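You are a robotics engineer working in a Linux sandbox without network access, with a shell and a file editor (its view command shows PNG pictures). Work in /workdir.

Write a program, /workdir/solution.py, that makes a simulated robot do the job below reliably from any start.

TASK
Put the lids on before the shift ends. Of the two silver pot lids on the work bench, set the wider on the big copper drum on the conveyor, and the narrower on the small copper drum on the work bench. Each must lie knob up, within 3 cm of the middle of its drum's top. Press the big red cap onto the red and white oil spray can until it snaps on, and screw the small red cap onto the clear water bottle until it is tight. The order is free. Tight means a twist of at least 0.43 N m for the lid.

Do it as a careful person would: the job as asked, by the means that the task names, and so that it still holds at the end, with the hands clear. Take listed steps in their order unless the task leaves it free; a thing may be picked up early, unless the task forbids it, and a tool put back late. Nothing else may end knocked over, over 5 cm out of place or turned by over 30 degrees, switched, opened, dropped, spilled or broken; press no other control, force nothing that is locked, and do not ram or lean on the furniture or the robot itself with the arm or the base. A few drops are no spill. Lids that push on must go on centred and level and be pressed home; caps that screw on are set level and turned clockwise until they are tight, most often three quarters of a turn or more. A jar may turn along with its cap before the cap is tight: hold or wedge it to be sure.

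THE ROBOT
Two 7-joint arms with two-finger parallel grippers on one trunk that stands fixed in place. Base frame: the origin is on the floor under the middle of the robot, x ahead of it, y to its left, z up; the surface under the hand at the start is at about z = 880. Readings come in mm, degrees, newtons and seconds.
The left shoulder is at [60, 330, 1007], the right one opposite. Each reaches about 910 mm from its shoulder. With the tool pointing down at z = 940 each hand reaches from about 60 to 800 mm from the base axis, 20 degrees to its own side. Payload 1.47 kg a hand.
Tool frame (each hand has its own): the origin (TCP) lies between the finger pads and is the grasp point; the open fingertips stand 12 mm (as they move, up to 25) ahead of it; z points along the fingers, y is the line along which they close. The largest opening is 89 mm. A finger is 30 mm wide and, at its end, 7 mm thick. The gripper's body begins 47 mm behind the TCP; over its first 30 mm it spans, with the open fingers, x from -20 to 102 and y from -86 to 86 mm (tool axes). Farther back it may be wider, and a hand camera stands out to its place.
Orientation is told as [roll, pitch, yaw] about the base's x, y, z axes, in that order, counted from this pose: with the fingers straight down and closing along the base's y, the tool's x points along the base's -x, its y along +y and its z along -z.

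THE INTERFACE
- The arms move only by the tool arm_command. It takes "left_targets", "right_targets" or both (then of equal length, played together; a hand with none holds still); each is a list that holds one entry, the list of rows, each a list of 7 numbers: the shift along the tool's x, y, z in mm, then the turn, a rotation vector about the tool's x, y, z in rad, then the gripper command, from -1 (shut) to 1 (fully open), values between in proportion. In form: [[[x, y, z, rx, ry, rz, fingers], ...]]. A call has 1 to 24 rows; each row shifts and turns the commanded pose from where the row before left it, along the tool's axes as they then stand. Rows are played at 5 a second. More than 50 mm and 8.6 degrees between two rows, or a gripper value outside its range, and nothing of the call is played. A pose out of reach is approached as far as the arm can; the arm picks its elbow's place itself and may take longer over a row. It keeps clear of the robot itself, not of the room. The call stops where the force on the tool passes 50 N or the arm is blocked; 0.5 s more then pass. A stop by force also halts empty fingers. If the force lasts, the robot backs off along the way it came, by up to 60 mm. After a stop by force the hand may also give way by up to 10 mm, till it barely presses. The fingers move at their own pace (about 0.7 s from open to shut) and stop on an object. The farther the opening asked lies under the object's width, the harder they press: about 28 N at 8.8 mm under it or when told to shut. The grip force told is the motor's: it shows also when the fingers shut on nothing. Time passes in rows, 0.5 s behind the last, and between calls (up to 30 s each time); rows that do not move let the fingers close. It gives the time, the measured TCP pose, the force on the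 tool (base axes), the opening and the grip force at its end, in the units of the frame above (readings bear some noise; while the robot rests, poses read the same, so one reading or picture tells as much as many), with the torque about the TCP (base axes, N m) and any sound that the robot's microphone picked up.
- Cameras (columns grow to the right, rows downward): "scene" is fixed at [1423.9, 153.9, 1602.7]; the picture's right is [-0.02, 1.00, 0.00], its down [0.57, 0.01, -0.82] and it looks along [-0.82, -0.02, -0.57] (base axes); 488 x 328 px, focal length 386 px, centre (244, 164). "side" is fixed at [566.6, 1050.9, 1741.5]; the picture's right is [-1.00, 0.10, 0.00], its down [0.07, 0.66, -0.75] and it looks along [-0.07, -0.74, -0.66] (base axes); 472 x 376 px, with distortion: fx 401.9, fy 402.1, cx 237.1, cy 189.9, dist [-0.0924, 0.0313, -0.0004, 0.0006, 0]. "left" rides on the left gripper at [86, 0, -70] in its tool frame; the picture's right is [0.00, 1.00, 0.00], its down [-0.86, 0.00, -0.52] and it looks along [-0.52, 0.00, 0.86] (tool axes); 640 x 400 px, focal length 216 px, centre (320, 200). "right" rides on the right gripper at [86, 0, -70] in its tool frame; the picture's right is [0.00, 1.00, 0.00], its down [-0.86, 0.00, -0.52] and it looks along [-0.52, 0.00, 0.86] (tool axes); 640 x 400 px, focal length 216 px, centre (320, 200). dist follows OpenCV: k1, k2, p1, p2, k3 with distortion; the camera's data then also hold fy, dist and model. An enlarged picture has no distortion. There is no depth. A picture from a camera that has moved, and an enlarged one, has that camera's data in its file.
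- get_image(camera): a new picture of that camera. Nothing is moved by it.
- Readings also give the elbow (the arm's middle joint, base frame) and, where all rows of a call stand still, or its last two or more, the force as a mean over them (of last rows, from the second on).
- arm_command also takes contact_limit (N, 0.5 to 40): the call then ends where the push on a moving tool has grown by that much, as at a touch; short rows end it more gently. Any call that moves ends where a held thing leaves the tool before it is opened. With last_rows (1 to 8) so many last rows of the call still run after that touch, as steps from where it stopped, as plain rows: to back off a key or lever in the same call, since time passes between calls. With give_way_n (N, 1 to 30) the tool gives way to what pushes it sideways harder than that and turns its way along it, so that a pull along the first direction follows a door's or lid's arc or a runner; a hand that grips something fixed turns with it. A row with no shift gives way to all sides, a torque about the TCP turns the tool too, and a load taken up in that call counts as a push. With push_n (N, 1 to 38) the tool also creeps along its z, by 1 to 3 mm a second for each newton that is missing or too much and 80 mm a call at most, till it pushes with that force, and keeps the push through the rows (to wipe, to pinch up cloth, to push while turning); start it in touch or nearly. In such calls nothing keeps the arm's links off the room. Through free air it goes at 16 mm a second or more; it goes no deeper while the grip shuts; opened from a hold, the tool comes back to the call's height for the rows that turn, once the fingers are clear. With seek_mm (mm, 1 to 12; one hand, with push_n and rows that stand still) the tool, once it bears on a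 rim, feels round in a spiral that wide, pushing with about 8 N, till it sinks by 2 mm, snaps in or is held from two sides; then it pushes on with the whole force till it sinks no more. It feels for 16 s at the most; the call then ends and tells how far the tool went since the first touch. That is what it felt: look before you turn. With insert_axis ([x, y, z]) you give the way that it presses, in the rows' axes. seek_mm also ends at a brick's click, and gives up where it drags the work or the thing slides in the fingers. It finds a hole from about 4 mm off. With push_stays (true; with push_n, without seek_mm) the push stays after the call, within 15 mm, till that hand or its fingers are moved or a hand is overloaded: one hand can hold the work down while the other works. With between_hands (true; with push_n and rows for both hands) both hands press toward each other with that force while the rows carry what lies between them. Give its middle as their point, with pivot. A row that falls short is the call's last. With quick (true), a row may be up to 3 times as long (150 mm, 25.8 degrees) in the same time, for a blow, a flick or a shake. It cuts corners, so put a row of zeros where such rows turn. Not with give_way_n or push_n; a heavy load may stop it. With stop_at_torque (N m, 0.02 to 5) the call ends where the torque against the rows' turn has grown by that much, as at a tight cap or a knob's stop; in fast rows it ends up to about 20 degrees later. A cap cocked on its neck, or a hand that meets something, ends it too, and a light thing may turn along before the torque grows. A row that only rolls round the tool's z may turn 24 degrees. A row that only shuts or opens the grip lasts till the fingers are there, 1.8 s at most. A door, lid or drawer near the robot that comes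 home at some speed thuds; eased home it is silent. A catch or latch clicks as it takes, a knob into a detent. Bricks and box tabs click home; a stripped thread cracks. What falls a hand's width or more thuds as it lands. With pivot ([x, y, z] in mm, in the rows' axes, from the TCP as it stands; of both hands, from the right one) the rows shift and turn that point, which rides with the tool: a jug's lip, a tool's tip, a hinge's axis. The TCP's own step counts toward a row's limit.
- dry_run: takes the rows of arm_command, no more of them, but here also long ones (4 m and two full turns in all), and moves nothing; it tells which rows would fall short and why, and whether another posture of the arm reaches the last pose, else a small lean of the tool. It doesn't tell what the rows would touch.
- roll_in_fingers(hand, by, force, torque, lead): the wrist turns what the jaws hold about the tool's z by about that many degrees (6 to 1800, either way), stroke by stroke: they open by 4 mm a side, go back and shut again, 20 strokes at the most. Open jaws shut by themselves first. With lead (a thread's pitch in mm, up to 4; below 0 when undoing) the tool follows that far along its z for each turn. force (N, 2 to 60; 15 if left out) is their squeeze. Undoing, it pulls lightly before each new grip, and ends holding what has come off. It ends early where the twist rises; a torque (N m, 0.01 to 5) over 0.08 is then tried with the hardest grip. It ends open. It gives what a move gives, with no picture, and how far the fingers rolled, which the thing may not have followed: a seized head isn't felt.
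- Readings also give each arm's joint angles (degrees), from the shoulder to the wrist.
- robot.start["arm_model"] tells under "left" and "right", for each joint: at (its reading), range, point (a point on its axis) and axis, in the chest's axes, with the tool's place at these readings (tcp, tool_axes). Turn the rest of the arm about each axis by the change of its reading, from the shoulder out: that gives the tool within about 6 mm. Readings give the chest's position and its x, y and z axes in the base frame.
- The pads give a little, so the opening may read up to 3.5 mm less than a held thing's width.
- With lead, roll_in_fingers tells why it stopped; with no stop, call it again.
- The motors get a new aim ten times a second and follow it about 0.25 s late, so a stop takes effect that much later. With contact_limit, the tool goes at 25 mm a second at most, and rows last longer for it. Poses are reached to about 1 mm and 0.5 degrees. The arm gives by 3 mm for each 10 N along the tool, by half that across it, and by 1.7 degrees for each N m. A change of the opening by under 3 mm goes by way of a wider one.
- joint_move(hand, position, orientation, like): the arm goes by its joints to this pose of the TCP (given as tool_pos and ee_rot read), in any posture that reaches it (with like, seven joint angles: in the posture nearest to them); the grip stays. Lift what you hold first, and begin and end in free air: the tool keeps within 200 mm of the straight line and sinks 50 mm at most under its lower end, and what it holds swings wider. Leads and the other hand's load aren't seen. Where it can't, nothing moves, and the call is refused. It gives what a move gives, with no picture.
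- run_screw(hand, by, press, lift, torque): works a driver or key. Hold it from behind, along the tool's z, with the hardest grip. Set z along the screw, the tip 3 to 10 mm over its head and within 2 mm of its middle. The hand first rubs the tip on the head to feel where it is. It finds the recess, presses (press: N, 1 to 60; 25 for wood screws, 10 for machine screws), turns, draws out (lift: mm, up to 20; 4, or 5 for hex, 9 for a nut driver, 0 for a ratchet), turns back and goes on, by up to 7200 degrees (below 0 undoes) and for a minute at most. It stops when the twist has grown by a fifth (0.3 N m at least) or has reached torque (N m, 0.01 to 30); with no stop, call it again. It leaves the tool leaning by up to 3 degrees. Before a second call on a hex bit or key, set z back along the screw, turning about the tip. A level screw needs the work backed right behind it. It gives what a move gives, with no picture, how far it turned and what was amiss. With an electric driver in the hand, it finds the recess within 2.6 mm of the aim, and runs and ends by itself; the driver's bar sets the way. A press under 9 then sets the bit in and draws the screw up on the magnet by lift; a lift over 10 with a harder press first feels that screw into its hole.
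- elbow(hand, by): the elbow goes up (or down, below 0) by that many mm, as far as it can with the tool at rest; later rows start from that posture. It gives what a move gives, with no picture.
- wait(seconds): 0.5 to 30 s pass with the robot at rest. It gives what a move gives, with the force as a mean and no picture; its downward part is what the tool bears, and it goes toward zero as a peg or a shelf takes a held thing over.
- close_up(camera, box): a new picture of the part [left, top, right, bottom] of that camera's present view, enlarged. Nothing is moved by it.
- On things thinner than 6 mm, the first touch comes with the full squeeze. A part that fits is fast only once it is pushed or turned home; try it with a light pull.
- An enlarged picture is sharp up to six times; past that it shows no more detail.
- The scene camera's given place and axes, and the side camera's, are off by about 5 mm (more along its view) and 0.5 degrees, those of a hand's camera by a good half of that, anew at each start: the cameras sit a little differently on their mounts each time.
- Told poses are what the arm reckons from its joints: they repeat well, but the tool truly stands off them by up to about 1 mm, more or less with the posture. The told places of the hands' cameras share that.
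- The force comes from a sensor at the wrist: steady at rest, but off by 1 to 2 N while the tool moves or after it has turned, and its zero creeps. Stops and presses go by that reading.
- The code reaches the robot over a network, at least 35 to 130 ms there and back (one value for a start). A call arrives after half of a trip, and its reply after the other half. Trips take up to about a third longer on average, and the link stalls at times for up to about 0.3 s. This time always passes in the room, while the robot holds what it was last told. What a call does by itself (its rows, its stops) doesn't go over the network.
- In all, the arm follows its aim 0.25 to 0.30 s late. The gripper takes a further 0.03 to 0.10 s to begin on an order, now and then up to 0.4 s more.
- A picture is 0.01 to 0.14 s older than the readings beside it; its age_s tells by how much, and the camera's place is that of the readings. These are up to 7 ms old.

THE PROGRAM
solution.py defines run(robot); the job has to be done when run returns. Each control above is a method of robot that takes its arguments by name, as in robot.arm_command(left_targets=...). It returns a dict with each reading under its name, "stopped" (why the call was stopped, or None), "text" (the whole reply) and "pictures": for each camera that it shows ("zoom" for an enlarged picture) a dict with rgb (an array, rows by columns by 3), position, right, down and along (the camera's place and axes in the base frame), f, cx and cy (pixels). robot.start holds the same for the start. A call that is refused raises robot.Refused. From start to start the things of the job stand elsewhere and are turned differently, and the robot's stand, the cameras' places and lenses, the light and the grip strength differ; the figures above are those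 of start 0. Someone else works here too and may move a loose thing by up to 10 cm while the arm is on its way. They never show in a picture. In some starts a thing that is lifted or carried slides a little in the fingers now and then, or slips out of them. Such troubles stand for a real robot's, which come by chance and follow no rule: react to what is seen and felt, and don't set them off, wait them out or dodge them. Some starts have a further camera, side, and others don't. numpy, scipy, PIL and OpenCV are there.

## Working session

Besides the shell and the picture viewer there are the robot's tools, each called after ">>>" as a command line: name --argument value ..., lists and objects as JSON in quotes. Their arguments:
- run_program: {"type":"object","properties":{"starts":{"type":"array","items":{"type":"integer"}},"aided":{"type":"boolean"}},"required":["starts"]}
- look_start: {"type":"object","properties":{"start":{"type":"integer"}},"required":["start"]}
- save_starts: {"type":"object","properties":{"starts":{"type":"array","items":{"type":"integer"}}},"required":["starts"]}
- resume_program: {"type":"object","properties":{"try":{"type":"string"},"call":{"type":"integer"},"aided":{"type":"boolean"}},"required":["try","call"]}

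Start 0 reads:
time_s: 0.0
left_tool_pos: [321.6, 223.3, 1234.1]
left_ee_rot: [0.0, 0.0, 0.0]
left_contact_force: [0.0, 0.0, 0.0]
left_ft_torque: [0.0, 0.0, 0.0]
left_finger_gap: 88.8
left_finger_force: 0.0
left_joint angles: [58.3, -30.7, -20.2, 97.2, -10.9, 111.6, -143.3]
left_elbow: [19.0, 431.0, 1283.9]
right_tool_pos: [309.9, -83.3, 1254.5]
right_ee_rot: [0.0, 0.0, -0.1]
right_contact_force: [0.0, 0.0, 0.0]
right_ft_torque: [0.0, 0.0, 0.0]
right_finger_gap: 88.8
right_finger_force: 0.0
right_joint angles: [39.9, -13.1, 3.6, 81.7, 0.9, 111.4, -136.2]
right_elbow: [46.0, -336.9, 1303.9]
chest position: [0.0, -0.1, 1007.1]
chest axes: [[1.0, -0.0002, 0.0], [0.0002, 1.0, 0.0], [0.0, 0.0, 1.0]]
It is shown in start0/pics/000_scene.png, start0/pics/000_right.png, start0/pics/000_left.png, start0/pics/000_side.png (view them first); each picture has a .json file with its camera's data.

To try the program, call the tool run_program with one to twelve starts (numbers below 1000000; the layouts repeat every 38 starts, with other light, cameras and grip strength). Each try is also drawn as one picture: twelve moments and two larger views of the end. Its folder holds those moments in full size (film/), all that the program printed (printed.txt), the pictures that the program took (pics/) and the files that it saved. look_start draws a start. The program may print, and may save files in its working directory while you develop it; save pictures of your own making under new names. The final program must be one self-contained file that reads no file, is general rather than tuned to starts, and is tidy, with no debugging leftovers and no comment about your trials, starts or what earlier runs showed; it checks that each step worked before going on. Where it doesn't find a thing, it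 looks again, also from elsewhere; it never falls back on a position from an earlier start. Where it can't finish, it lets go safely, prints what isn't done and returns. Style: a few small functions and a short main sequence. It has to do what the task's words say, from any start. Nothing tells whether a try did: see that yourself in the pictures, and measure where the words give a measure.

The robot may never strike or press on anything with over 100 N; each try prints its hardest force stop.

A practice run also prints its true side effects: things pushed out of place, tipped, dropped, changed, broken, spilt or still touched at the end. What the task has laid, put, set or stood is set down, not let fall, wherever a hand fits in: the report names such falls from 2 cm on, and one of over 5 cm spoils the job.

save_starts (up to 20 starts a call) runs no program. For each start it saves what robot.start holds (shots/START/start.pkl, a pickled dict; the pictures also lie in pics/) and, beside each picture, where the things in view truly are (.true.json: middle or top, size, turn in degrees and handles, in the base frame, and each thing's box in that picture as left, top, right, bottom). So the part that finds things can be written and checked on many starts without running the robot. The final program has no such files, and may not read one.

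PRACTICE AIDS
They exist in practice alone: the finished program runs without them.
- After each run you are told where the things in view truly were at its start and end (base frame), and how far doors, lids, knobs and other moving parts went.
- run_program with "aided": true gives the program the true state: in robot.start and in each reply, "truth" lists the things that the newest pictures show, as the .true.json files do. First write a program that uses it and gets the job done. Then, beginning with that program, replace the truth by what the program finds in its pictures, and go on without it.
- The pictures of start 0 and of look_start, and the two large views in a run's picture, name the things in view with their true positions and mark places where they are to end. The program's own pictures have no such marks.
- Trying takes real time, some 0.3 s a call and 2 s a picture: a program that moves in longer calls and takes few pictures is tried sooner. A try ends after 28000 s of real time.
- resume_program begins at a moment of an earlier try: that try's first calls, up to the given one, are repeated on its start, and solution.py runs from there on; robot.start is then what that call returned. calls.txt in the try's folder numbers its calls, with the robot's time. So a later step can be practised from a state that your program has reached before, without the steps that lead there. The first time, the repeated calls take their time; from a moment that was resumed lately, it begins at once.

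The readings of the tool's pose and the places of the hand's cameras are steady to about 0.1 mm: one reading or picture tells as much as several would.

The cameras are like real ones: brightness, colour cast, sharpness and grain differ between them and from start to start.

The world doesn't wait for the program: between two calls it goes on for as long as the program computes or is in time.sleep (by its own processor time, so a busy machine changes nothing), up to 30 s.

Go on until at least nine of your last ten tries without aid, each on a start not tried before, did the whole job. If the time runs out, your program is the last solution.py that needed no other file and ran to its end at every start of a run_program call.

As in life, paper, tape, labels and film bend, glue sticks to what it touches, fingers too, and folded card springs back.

```bash
cd /workdir && ls -laR . | head -50 && cat start0/pics/*.json; nproc; free -g; python3 -c "import cv2, scipy, numpy; print(cv2.__version__, scipy.__version__, numpy.__version__)"; pip list 2>/dev/null
```

```text
.:
total 16
drwxr-xr-x  4 agent agent 4096 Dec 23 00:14 .
drwxr-xr-x 22 root  root  4096 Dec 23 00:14 ..
drwxr-xr-x  2 agent agent 4096 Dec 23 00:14 pics
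drwxr-xr-x  3 agent agent 4096 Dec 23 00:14 start0

./pics:
total 8
drwxr-xr-x 2 agent agent 4096 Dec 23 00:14 .
drwxr-xr-x 4 agent agent 4096 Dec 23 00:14 ..

./start0:
total 12
drwxr-xr-x 3 agent agent 4096 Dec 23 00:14 .
drwxr-xr-x 4 agent agent 4096 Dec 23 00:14 ..
drwxr-xr-x 2 agent agent 4096 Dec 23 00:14 pics

./start0/pics:
total 1364
drwxr-xr-x 2 agent agent   4096 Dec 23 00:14 .
drwxr-xr-x 3 agent agent   4096 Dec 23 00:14 ..
-rw-r--r-- 1 agent agent    195 Jan  1  1970 000_left.json
-rw-r--r-- 1 agent agent 366968 Jan  1  1970 000_left.png
-rw-r--r-- 1 agent agent    191 Jan  1  1970 000_right.json
-rw-r--r-- 1 agent agent 415917 Jan  1  1970 000_right.png
-rw-r--r-- 1 agent agent    196 Jan  1  1970 000_scene.json
-rw-r--r-- 1 agent agent 293735 Jan  1  1970 000_scene.png
-rw-r--r-- 1 agent agent    275 Jan  1  1970 000_side.json
-rw-r--r-- 1 agent agent 290022 Jan  1  1970 000_side.png
{"position": [235.7, 223.8, 1304.1], "right": [0.0002, 1.0, -0.0002], "down": [0.8556, -0.0001, 0.5175], "along": [0.5175, -0.0002, -0.8556], "f": 216.1, "cx": 320.0, "cy": 200.0, "age_s": 0.022}{"position": [223.8, -82.3, 1323.9], "right": [0.0003, 1.0, -0.0003], "down": [0.856, -0.0001, 0.517], "along": [0.517, -0.0004, -0.856], "f": 216.1, "cx": 320.0, "cy": 200.0, "age_s": 0.022}{"position": [1423.9, 153.9, 1602.7], "right": [-0.0245, 0.9997, 0.0], "down": [0.5725, 0.014, -0.8198], "along": [-0.8195, -0.0201, -0.5727], "f": 385.9, "cx": 244.0, "cy": 164.0, "age_s": 0.042}{"position": [566.6, 1050.9, 1741.5], "right": [-0.9952, 0.0982, 0.0], "down": [0.0652, 0.6608, -0.7477], "along": [-0.0734, -0.7441, -0.664], "f": 401.9, "cx": 237.1, "cy": 189.9, "fy": 402.1, "dist": [-0.0924, 0.0313, -0.0004, 0.0006, 0], "model": "radial", "age_s": 0.025}2
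               total        used        free      shared  buff/cache   available
Mem:               3           0           3           0           0           3
Swap:              0           0           0
4.12.0 1.16.1 2.3.5
```

View /workdir/start0/pics/000_scene.png

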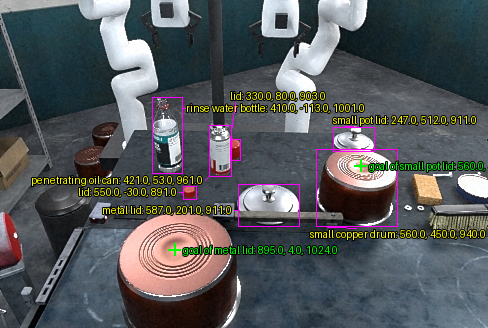

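View /workdir/start0/pics/000_side.png

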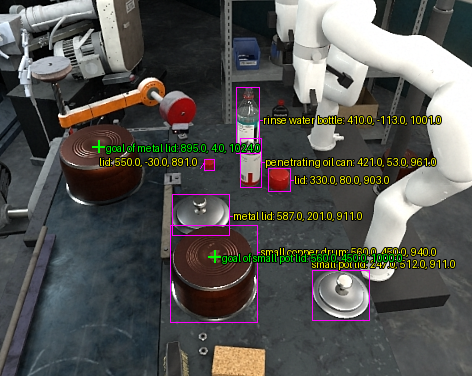

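View /workdir/start0/pics/000_left.png

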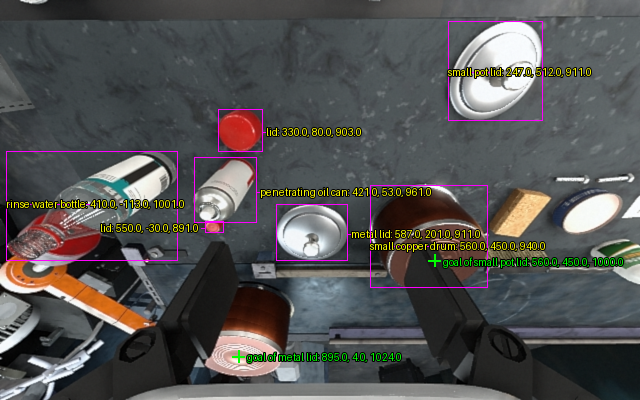

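View /workdir/start0/pics/000_right.png

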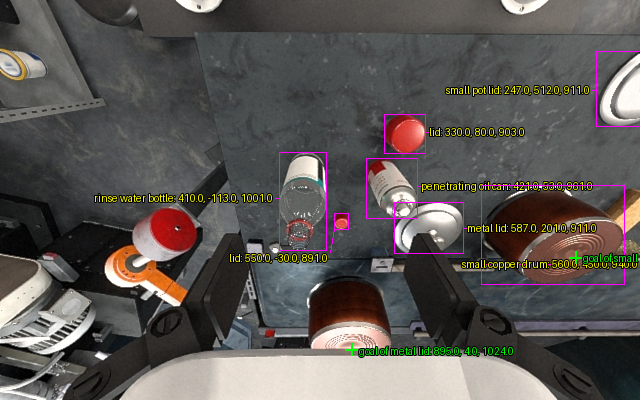

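>>> save_starts --starts '[0,1,2,3,4,5,6,7,8,9,10,11,12,13,14,15,16,17,18,19]'

```text
shots/0: start.pkl, pics/000_scene.true.json, pics/000_right.true.json, pics/000_left.true.json, pics/000_side.true.json
shots/1: start.pkl, pics/000_scene.true.json, pics/000_right.true.json, pics/000_left.true.json, pics/000_side.true.json
shots/2: start.pkl, pics/000_scene.true.json, pics/000_right.true.json, pics/000_left.true.json, pics/000_side.true.json
shots/3: start.pkl, pics/000_scene.true.json, pics/000_right.true.json, pics/000_left.true.json, pics/000_side.true.json
shots/4: start.pkl, pics/000_scene.true.json, pics/000_right.true.json, pics/000_left.true.json, pics/000_side.true.json
start 5: the simulator could not run this start; take another
shots/6: start.pkl, pics/000_scene.true.json, pics/000_right.true.json, pics/000_left.true.json, pics/000_side.true.json
shots/7: start.pkl, pics/000_scene.true.json, pics/000_right.true.json, pics/000_left.true.json, pics/000_side.true.json
shots/8: start.pkl, pics/000_scene.true.json, pics/000_right.true.json, pics/000_left.true.json, pics/000_side.true.json
shots/9: start.pkl, pics/000_scene.true.json, pics/000_right.true.json, pics/000_left.true.json, pics/000_side.true.json
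shots/10: start.pkl, pics/000_scene.true.json, pics/000_right.true.json, pics/000_left.true.json, pics/000_side.true.json
shots/11: start.pkl, pics/000_scene.true.json, pics/000_right.true.json, pics/000_left.true.json, pics/000_side.true.json
shots/12: start.pkl, pics/000_scene.true.json, pics/000_right.true.json, pics/000_left.true.json, pics/000_side.true.json
shots/13: start.pkl, pics/000_scene.true.json, pics/000_right.true.json, pics/000_left.true.json, pics/000_side.true.json
shots/14: start.pkl, pics/000_scene.true.json, pics/000_right.true.json, pics/000_left.true.json, pics/000_side.true.json
shots/15: start.pkl, pics/000_scene.true.json, pics/000_right.true.json, pics/000_left.true.json, pics/000_side.true.json
shots/16: start.pkl, pics/000_scene.true.json, pics/000_right.true.json, pics/000_left.true.json, pics/000_side.true.json
shots/17: start.pkl, pics/000_scene.true.json, pics/000_right.true.json, pics/000_left.true.json, pics/000_side.true.json
shots/18: start.pkl, pics/000_scene.true.json, pics/000_right.true.json, pics/000_left.true.json, pics/000_side.true.json
shots/19: start.pkl, pics/000_scene.true.json, pics/000_right.true.json, pics/000_left.true.json, pics/000_side.true.json
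```

```bash
cd /workdir; ls -la shots/0 shots/0/pics; for f in shots/0/pics/*.true.json; do echo $f; cat $f; echo; done; python3 -c "
import pickle
d=pickle.load(open('shots/0/start.pkl','rb'))
for k,v in d.items():
    if k=='pictures':
        for c,p in v.items(): print(c,{a:(b if a!='rgb' else b.shape) for a,b in p.items()})
    else: print(k,repr(v))
"
```

```text
shots/0:
total 2508
drwxr-xr-x  3 agent agent    4096 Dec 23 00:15 .
drwxr-xr-x 21 agent agent    4096 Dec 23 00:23 ..
drwxr-xr-x  2 agent agent    4096 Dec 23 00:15 pics
-rw-r--r--  1 agent agent 2553737 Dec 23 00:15 start.pkl

shots/0/pics:
total 1380
drwxr-xr-x 2 agent agent   4096 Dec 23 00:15 .
drwxr-xr-x 3 agent agent   4096 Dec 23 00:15 ..
-rw-r--r-- 1 agent agent    195 Jan  1  1970 000_left.json
-rw-r--r-- 1 agent agent 365635 Jan  1  1970 000_left.png
-rw-r--r-- 1 agent agent   1503 Jan  1  1970 000_left.true.json
-rw-r--r-- 1 agent agent    191 Jan  1  1970 000_right.json
-rw-r--r-- 1 agent agent 419601 Jan  1  1970 000_right.png
-rw-r--r-- 1 agent agent   1505 Jan  1  1970 000_right.true.json
-rw-r--r-- 1 agent agent    196 Jan  1  1970 000_scene.json
-rw-r--r-- 1 agent agent 294459 Jan  1  1970 000_scene.png
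-rw-r--r-- 1 agent agent   1505 Jan  1  1970 000_scene.true.json
-rw-r--r-- 1 agent agent    275 Jan  1  1970 000_side.json
-rw-r--r-- 1 agent agent 283720 Jan  1  1970 000_side.png
-rw-r--r-- 1 agent agent   1505 Jan  1  1970 000_side.true.json
shots/0/pics/000_left.true.json
{"time_s": 0.0, "things": [{"name": "metal lid", "centre": [587.0, 201.0, 911.0], "size": [175.0, 175.0, 62.0], "yaw": -81.0, "tilt": 0, "foot_top_z": [880.0, 942.0], "handles": [[587.0, 201.0, 934.0]], "box": [276, 204, 347, 260]}, {"name": "second copper drum top", "top": [895.0, 4.0, 1024.0], "size": [156.0, 156.0], "yaw": -127.0}, {"name": "small pot lid", "centre": [247.0, 512.0, 911.0], "size": [140.0, 140.0, 62.0], "yaw": 134.0, "tilt": 0, "foot_top_z": [880.0, 942.0], "handles": [[247.0, 512.0, 934.0]], "box": [448, 21, 542, 120]}, {"name": "drum small top", "top": [560.0, 450.0, 1000.0], "size": [129.0, 129.0], "yaw": -130.0}, {"name": "penetrating oil can", "centre": [421.0, 53.0, 961.0], "size": [66.0, 66.0, 162.0], "yaw": -5.0, "tilt": 0, "foot_top_z": [880.0, 1041.0], "box": [194, 157, 256, 222]}, {"name": "rinse water bottle", "centre": [410.0, -113.0, 1001.0], "size": [76.0, 76.0, 243.0], "yaw": 39.0, "tilt": 0, "foot_top_z": [880.0, 1123.0], "box": [6, 151, 177, 260]}, {"name": "lid", "centre": [330.0, 80.0, 903.0], "size": [66.0, 66.0, 46.0], "yaw": -90.0, "tilt": 0, "foot_top_z": [880.0, 925.0], "box": [218, 109, 262, 151]}, {"name": "small copper drum", "centre": [560.0, 450.0, 940.0], "size": [215.0, 215.0, 120.0], "yaw": -90.0, "tilt": 0, "foot_top_z": [880.0, 1000.0], "box": [370, 185, 487, 287]}, {"name": "lid", "centre": [550.0, -30.0, 891.0], "size": [35.0, 35.0, 22.0], "yaw": -90.0, "tilt": 0, "foot_top_z": [880.0, 902.0], "box": [205, 221, 223, 232]}]}
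shots/0/pics/000_right.true.json
{"time_s": 0.0, "things": [{"name": "metal lid", "centre": [587.0, 201.0, 911.0], "size": [175.0, 175.0, 62.0], "yaw": -81.0, "tilt": 0, "foot_top_z": [880.0, 942.0], "handles": [[587.0, 201.0, 934.0]], "box": [394, 202, 463, 253]}, {"name": "second copper drum top", "top": [895.0, 4.0, 1024.0], "size": [156.0, 156.0], "yaw": -127.0}, {"name": "small pot lid", "centre": [247.0, 512.0, 911.0], "size": [140.0, 140.0, 62.0], "yaw": 134.0, "tilt": 0, "foot_top_z": [880.0, 942.0], "handles": [[247.0, 512.0, 934.0]], "box": [596, 51, 640, 126]}, {"name": "drum small top", "top": [560.0, 450.0, 1000.0], "size": [129.0, 129.0], "yaw": -130.0}, {"name": "penetrating oil can", "centre": [421.0, 53.0, 961.0], "size": [66.0, 66.0, 162.0], "yaw": -5.0, "tilt": 0, "foot_top_z": [880.0, 1041.0], "box": [366, 158, 417, 218]}, {"name": "rinse water bottle", "centre": [410.0, -113.0, 1001.0], "size": [76.0, 76.0, 243.0], "yaw": 39.0, "tilt": 0, "foot_top_z": [880.0, 1123.0], "box": [279, 152, 326, 250]}, {"name": "lid", "centre": [330.0, 80.0, 903.0], "size": [66.0, 66.0, 46.0], "yaw": -90.0, "tilt": 0, "foot_top_z": [880.0, 925.0], "box": [384, 114, 425, 153]}, {"name": "small copper drum", "centre": [560.0, 450.0, 940.0], "size": [215.0, 215.0, 120.0], "yaw": -90.0, "tilt": 0, "foot_top_z": [880.0, 1000.0], "box": [481, 185, 624, 284]}, {"name": "lid", "centre": [550.0, -30.0, 891.0], "size": [35.0, 35.0, 22.0], "yaw": -90.0, "tilt": 0, "foot_top_z": [880.0, 902.0], "box": [334, 213, 348, 229]}]}
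shots/0/pics/000_scene.true.json
{"time_s": 0.0, "things": [{"name": "metal lid", "centre": [587.0, 201.0, 911.0], "size": [175.0, 175.0, 62.0], "yaw": -81.0, "tilt": 0, "foot_top_z": [880.0, 942.0], "handles": [[587.0, 201.0, 934.0]], "box": [238, 184, 299, 226]}, {"name": "second copper drum top", "top": [895.0, 4.0, 1024.0], "size": [156.0, 156.0], "yaw": -127.0}, {"name": "small pot lid", "centre": [247.0, 512.0, 911.0], "size": [140.0, 140.0, 62.0], "yaw": 134.0, "tilt": 0, "foot_top_z": [880.0, 942.0], "handles": [[247.0, 512.0, 934.0]], "box": [333, 127, 374, 151]}, {"name": "drum small top", "top": [560.0, 450.0, 1000.0], "size": [129.0, 129.0], "yaw": -130.0}, {"name": "penetrating oil can", "centre": [421.0, 53.0, 961.0], "size": [66.0, 66.0, 162.0], "yaw": -5.0, "tilt": 0, "foot_top_z": [880.0, 1041.0], "box": [209, 125, 231, 176]}, {"name": "rinse water bottle", "centre": [410.0, -113.0, 1001.0], "size": [76.0, 76.0, 243.0], "yaw": 39.0, "tilt": 0, "foot_top_z": [880.0, 1123.0], "box": [152, 97, 182, 173]}, {"name": "lid", "centre": [330.0, 80.0, 903.0], "size": [66.0, 66.0, 46.0], "yaw": -90.0, "tilt": 0, "foot_top_z": [880.0, 925.0], "box": [230, 139, 240, 160]}, {"name": "small copper drum", "centre": [560.0, 450.0, 940.0], "size": [215.0, 215.0, 120.0], "yaw": -90.0, "tilt": 0, "foot_top_z": [880.0, 1000.0], "box": [316, 149, 397, 226]}, {"name": "lid", "centre": [550.0, -30.0, 891.0], "size": [35.0, 35.0, 22.0], "yaw": -90.0, "tilt": 0, "foot_top_z": [880.0, 902.0], "box": [183, 186, 196, 199]}]}
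shots/0/pics/000_side.true.json
{"time_s": 0.0, "things": [{"name": "metal lid", "centre": [587.0, 201.0, 911.0], "size": [175.0, 175.0, 62.0], "yaw": -81.0, "tilt": 0, "foot_top_z": [880.0, 942.0], "handles": [[587.0, 201.0, 934.0]], "box": [172, 194, 229, 235]}, {"name": "second copper drum top", "top": [895.0, 4.0, 1024.0], "size": [156.0, 156.0], "yaw": -127.0}, {"name": "small pot lid", "centre": [247.0, 512.0, 911.0], "size": [140.0, 140.0, 62.0], "yaw": 134.0, "tilt": 0, "foot_top_z": [880.0, 942.0], "handles": [[247.0, 512.0, 934.0]], "box": [312, 270, 369, 320]}, {"name": "drum small top", "top": [560.0, 450.0, 1000.0], "size": [129.0, 129.0], "yaw": -130.0}, {"name": "penetrating oil can", "centre": [421.0, 53.0, 961.0], "size": [66.0, 66.0, 162.0], "yaw": -5.0, "tilt": 0, "foot_top_z": [880.0, 1041.0], "box": [240, 138, 261, 187]}, {"name": "rinse water bottle", "centre": [410.0, -113.0, 1001.0], "size": [76.0, 76.0, 243.0], "yaw": 39.0, "tilt": 0, "foot_top_z": [880.0, 1123.0], "box": [236, 87, 259, 153]}, {"name": "lid", "centre": [330.0, 80.0, 903.0], "size": [66.0, 66.0, 46.0], "yaw": -90.0, "tilt": 0, "foot_top_z": [880.0, 925.0], "box": [268, 168, 290, 191]}, {"name": "small copper drum", "centre": [560.0, 450.0, 940.0], "size": [215.0, 215.0, 120.0], "yaw": -90.0, "tilt": 0, "foot_top_z": [880.0, 1000.0], "box": [170, 225, 257, 322]}, {"name": "lid", "centre": [550.0, -30.0, 891.0], "size": [35.0, 35.0, 22.0], "yaw": -90.0, "tilt": 0, "foot_top_z": [880.0, 902.0], "box": [204, 159, 214, 170]}]}
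stopped None
text 'time_s: 0.0\nleft_tool_pos: [321.6, 223.3, 1234.1]\nleft_ee_rot: [0.0, 0.0, 0.0]\nleft_contact_force: [0.0, 0.0, 0.0]\nleft_ft_torque: [0.0, 0.0, 0.0]\nleft_finger_gap: 88.8\nleft_finger_force: 0.0\nleft_joint angles: [58.3, -30.7, -20.2, 97.2, -10.9, 111.6, -143.3]\nleft_elbow: [19.0, 431.0, 1283.9]\nright_tool_pos: [309.9, -83.3, 1254.5]\nright_ee_rot: [0.0, 0.0, -0.1]\nright_contact_force: [0.0, 0.0, 0.0]\nright_ft_torque: [0.0, 0.0, 0.0]\nright_finger_gap: 88.8\nright_finger_force: 0.0\nright_joint angles: [39.9, -13.1, 3.6, 81.7, 0.9, 111.4, -136.2]\nright_elbow: [46.0, -336.9, 1303.9]\nchest position: [0.0, -0.1, 1007.1]\nchest axes: [[1.0, -0.0002, 0.0], [0.0002, 1.0, 0.0], [0.0, 0.0, 1.0]]'
time_s 0.0
left_tool_pos [321.6, 223.3, 1234.1]
left_ee_rot [0.0, 0.0, 0.0]
left_contact_force [0.0, 0.0, 0.0]
left_ft_torque [0.0, 0.0, 0.0]
left_finger_gap 88.8
left_finger_force 0.0
left_joint angles [58.3, -30.7, -20.2, 97.2, -10.9, 111.6, -143.3]
left_elbow [19.0, 431.0, 1283.9]
right_tool_pos [309.9, -83.3, 1254.5]
right_ee_rot [0.0, 0.0, -0.1]
right_contact_force [0.0, 0.0, 0.0]
right_ft_torque [0.0, 0.0, 0.0]
right_finger_gap 88.8
right_finger_force 0.0
right_joint angles [39.9, -13.1, 3.6, 81.7, 0.9, 111.4, -136.2]
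right_elbow [46.0, -336.9, 1303.9]
chest position [0.0, -0.1, 1007.1]
chest axes [[1.0, -0.0002, 0.0], [0.0002, 1.0, 0.0], [0.0, 0.0, 1.0]]
scene {'position': array([1423.9,  153.9, 1602.7]), 'right': array([-0.0245,  0.9997,  0.    ]), 'down': array([ 0.5725,  0.014 , -0.8198]), 'along': array([-0.8195, -0.0201, -0.5727]), 'f': 385.9, 'cx': 244.0, 'cy': 164.0, 'age_s': 0.042, 'rgb': (328, 488, 3)}
right {'position': array([ 223.8,  -82.3, 1323.9]), 'right': array([ 3.e-04,  1.e+00, -3.e-04]), 'down': array([ 8.56e-01, -1.00e-04,  5.17e-01]), 'along': array([ 5.17e-01, -4.00e-04, -8.56e-01]), 'f': 216.1, 'cx': 320.0, 'cy': 200.0, 'age_s': 0.022, 'rgb': (400, 640, 3)}
left {'position': array([ 235.7,  223.8, 1304.1]), 'right': array([ 2.e-04,  1.e+00, -2.e-04]), 'down': array([ 8.556e-01, -1.000e-04,  5.175e-01]), 'along': array([ 5.175e-01, -2.000e-04, -8.556e-01]), 'f': 216.1, 'cx': 320.0, 'cy': 200.0, 'age_s': 0.022, 'rgb': (400, 640, 3)}
side {'position': array([ 566.6, 1050.9, 1741.5]), 'right': array([-0.9952,  0.0982,  0.    ]), 'down': array([ 0.0652,  0.6608, -0.7477]), 'along': array([-0.0734, -0.7441, -0.664 ]), 'f': 401.9, 'cx': 237.1, 'cy': 189.9, 'fy': 402.1, 'dist': array([-0.0924,  0.0313, -0.0004,  0.0006,  0.    ]), 'model': 'radial', 'age_s': 0.025, 'rgb': (376, 472, 3)}
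arm_model {'left': {'at': [58.29, -30.71, -20.15, 97.19, -10.91, 111.58, -143.3], 'range': [[-175.0, 175.0], [-116.0, 118.0], [-175.0, 175.0], [-3.0, 181.0], [-175.0, 175.0], [-95.0, 178.0], [-175.0, 175.0]], 'point': [[60.0, 330.0, 0.0], [60.0, 330.0, 0.0], [-18.7, 457.3, 251.9], [19.0, 430.8, 277.1], [260.6, 268.9, 473.9], [260.6, 268.9, 473.9], [321.5, 223.5, 376.9]], 'axis': [[0.0, 0.0, -1.0], [0.8507, 0.5257, 0.0], [0.2685, -0.4345, -0.8597], [0.6429, 0.7455, -0.176], [-0.7453, 0.5558, -0.3682], [0.5978, 0.8016, 0.0001], [-0.0004, 0.0002, 1.0]], 'slides': [False, False, False, False, False, False, False], 'tcp': [321.6, 223.4, 227.2], 'tool_axes': [[-1.0, 0.0003, -0.0004], [0.0003, 1.0, -0.0002], [0.0004, -0.0002, -1.0]]}, 'right': {'at': [39.87, -13.14, 3.64, 81.7, 0.89, 111.42, -136.22], 'range': [[-175.0, 175.0], [-116.0, 118.0], [-175.0, 175.0], [-3.0, 181.0], [-175.0, 175.0], [-95.0, 178.0], [-175.0, 175.0]], 'point': [[60.0, -330.0, 0.0], [60.0, -330.0, 0.0], [8.9, -372.7, 285.3], [45.9, -337.4, 297.2], [255.0, -135.7, 494.4], [255.0, -135.7, 494.4], [309.9, -83.2, 397.4]], 'axis': [[0.0, 0.0, 1.0], [-0.6411, 0.7675, 0.0], [-0.1745, -0.1458, 0.9738], [-0.6872, 0.7264, -0.0144], [0.6727, 0.6436, 0.3651], [-0.6913, 0.7225, 0.0], [-0.0001, -0.0001, -1.0]], 'slides': [False, False, False, False, False, False, False], 'tcp': [309.9, -83.2, 247.6], 'tool_axes': [[-1.0, 0.0008, 0.0001], [0.0008, 1.0, -0.0001], [-0.0001, -0.0001, -1.0]]}}
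```

>>> save_starts --starts '[20,21,22,23,24,25,26,27,28,29,30,31,32,33,34,35,36,37,38,43]'

```text
shots/20: start.pkl, pics/000_scene.true.json, pics/000_right.true.json, pics/000_left.true.json, pics/000_side.true.json
shots/21: start.pkl, pics/000_scene.true.json, pics/000_right.true.json, pics/000_left.true.json, pics/000_side.true.json
shots/22: start.pkl, pics/000_scene.true.json, pics/000_right.true.json, pics/000_left.true.json, pics/000_side.true.json
shots/23: start.pkl, pics/000_scene.true.json, pics/000_right.true.json, pics/000_left.true.json, pics/000_side.true.json
shots/24: start.pkl, pics/000_scene.true.json, pics/000_right.true.json, pics/000_left.true.json, pics/000_side.true.json
shots/25: start.pkl, pics/000_scene.true.json, pics/000_right.true.json, pics/000_left.true.json, pics/000_side.true.json
shots/26: start.pkl, pics/000_scene.true.json, pics/000_right.true.json, pics/000_left.true.json, pics/000_side.true.json
start 27: the simulator could not run this start; take another
shots/28: start.pkl, pics/000_scene.true.json, pics/000_right.true.json, pics/000_left.true.json, pics/000_side.true.json
shots/29: start.pkl, pics/000_scene.true.json, pics/000_right.true.json, pics/000_left.true.json, pics/000_side.true.json
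shots/30: start.pkl, pics/000_scene.true.json, pics/000_right.true.json, pics/000_left.true.json, pics/000_side.true.json
shots/31: start.pkl, pics/000_scene.true.json, pics/000_right.true.json, pics/000_left.true.json, pics/000_side.true.json
shots/32: start.pkl, pics/000_scene.true.json, pics/000_right.true.json, pics/000_left.true.json, pics/000_side.true.json
shots/33: start.pkl, pics/000_scene.true.json, pics/000_right.true.json, pics/000_left.true.json, pics/000_side.true.json
shots/34: start.pkl, pics/000_scene.true.json, pics/000_right.true.json, pics/000_left.true.json, pics/000_side.true.json
shots/35: start.pkl, pics/000_scene.true.json, pics/000_right.true.json, pics/000_left.true.json, pics/000_side.true.json
shots/36: start.pkl, pics/000_scene.true.json, pics/000_right.true.json, pics/000_left.true.json, pics/000_side.true.json
shots/37: start.pkl, pics/000_scene.true.json, pics/000_right.true.json, pics/000_left.true.json, pics/000_side.true.json
shots/38: start.pkl, pics/000_scene.true.json, pics/000_right.true.json, pics/000_left.true.json, pics/000_side.true.json
start 43: the simulator could not run this start; take another
```

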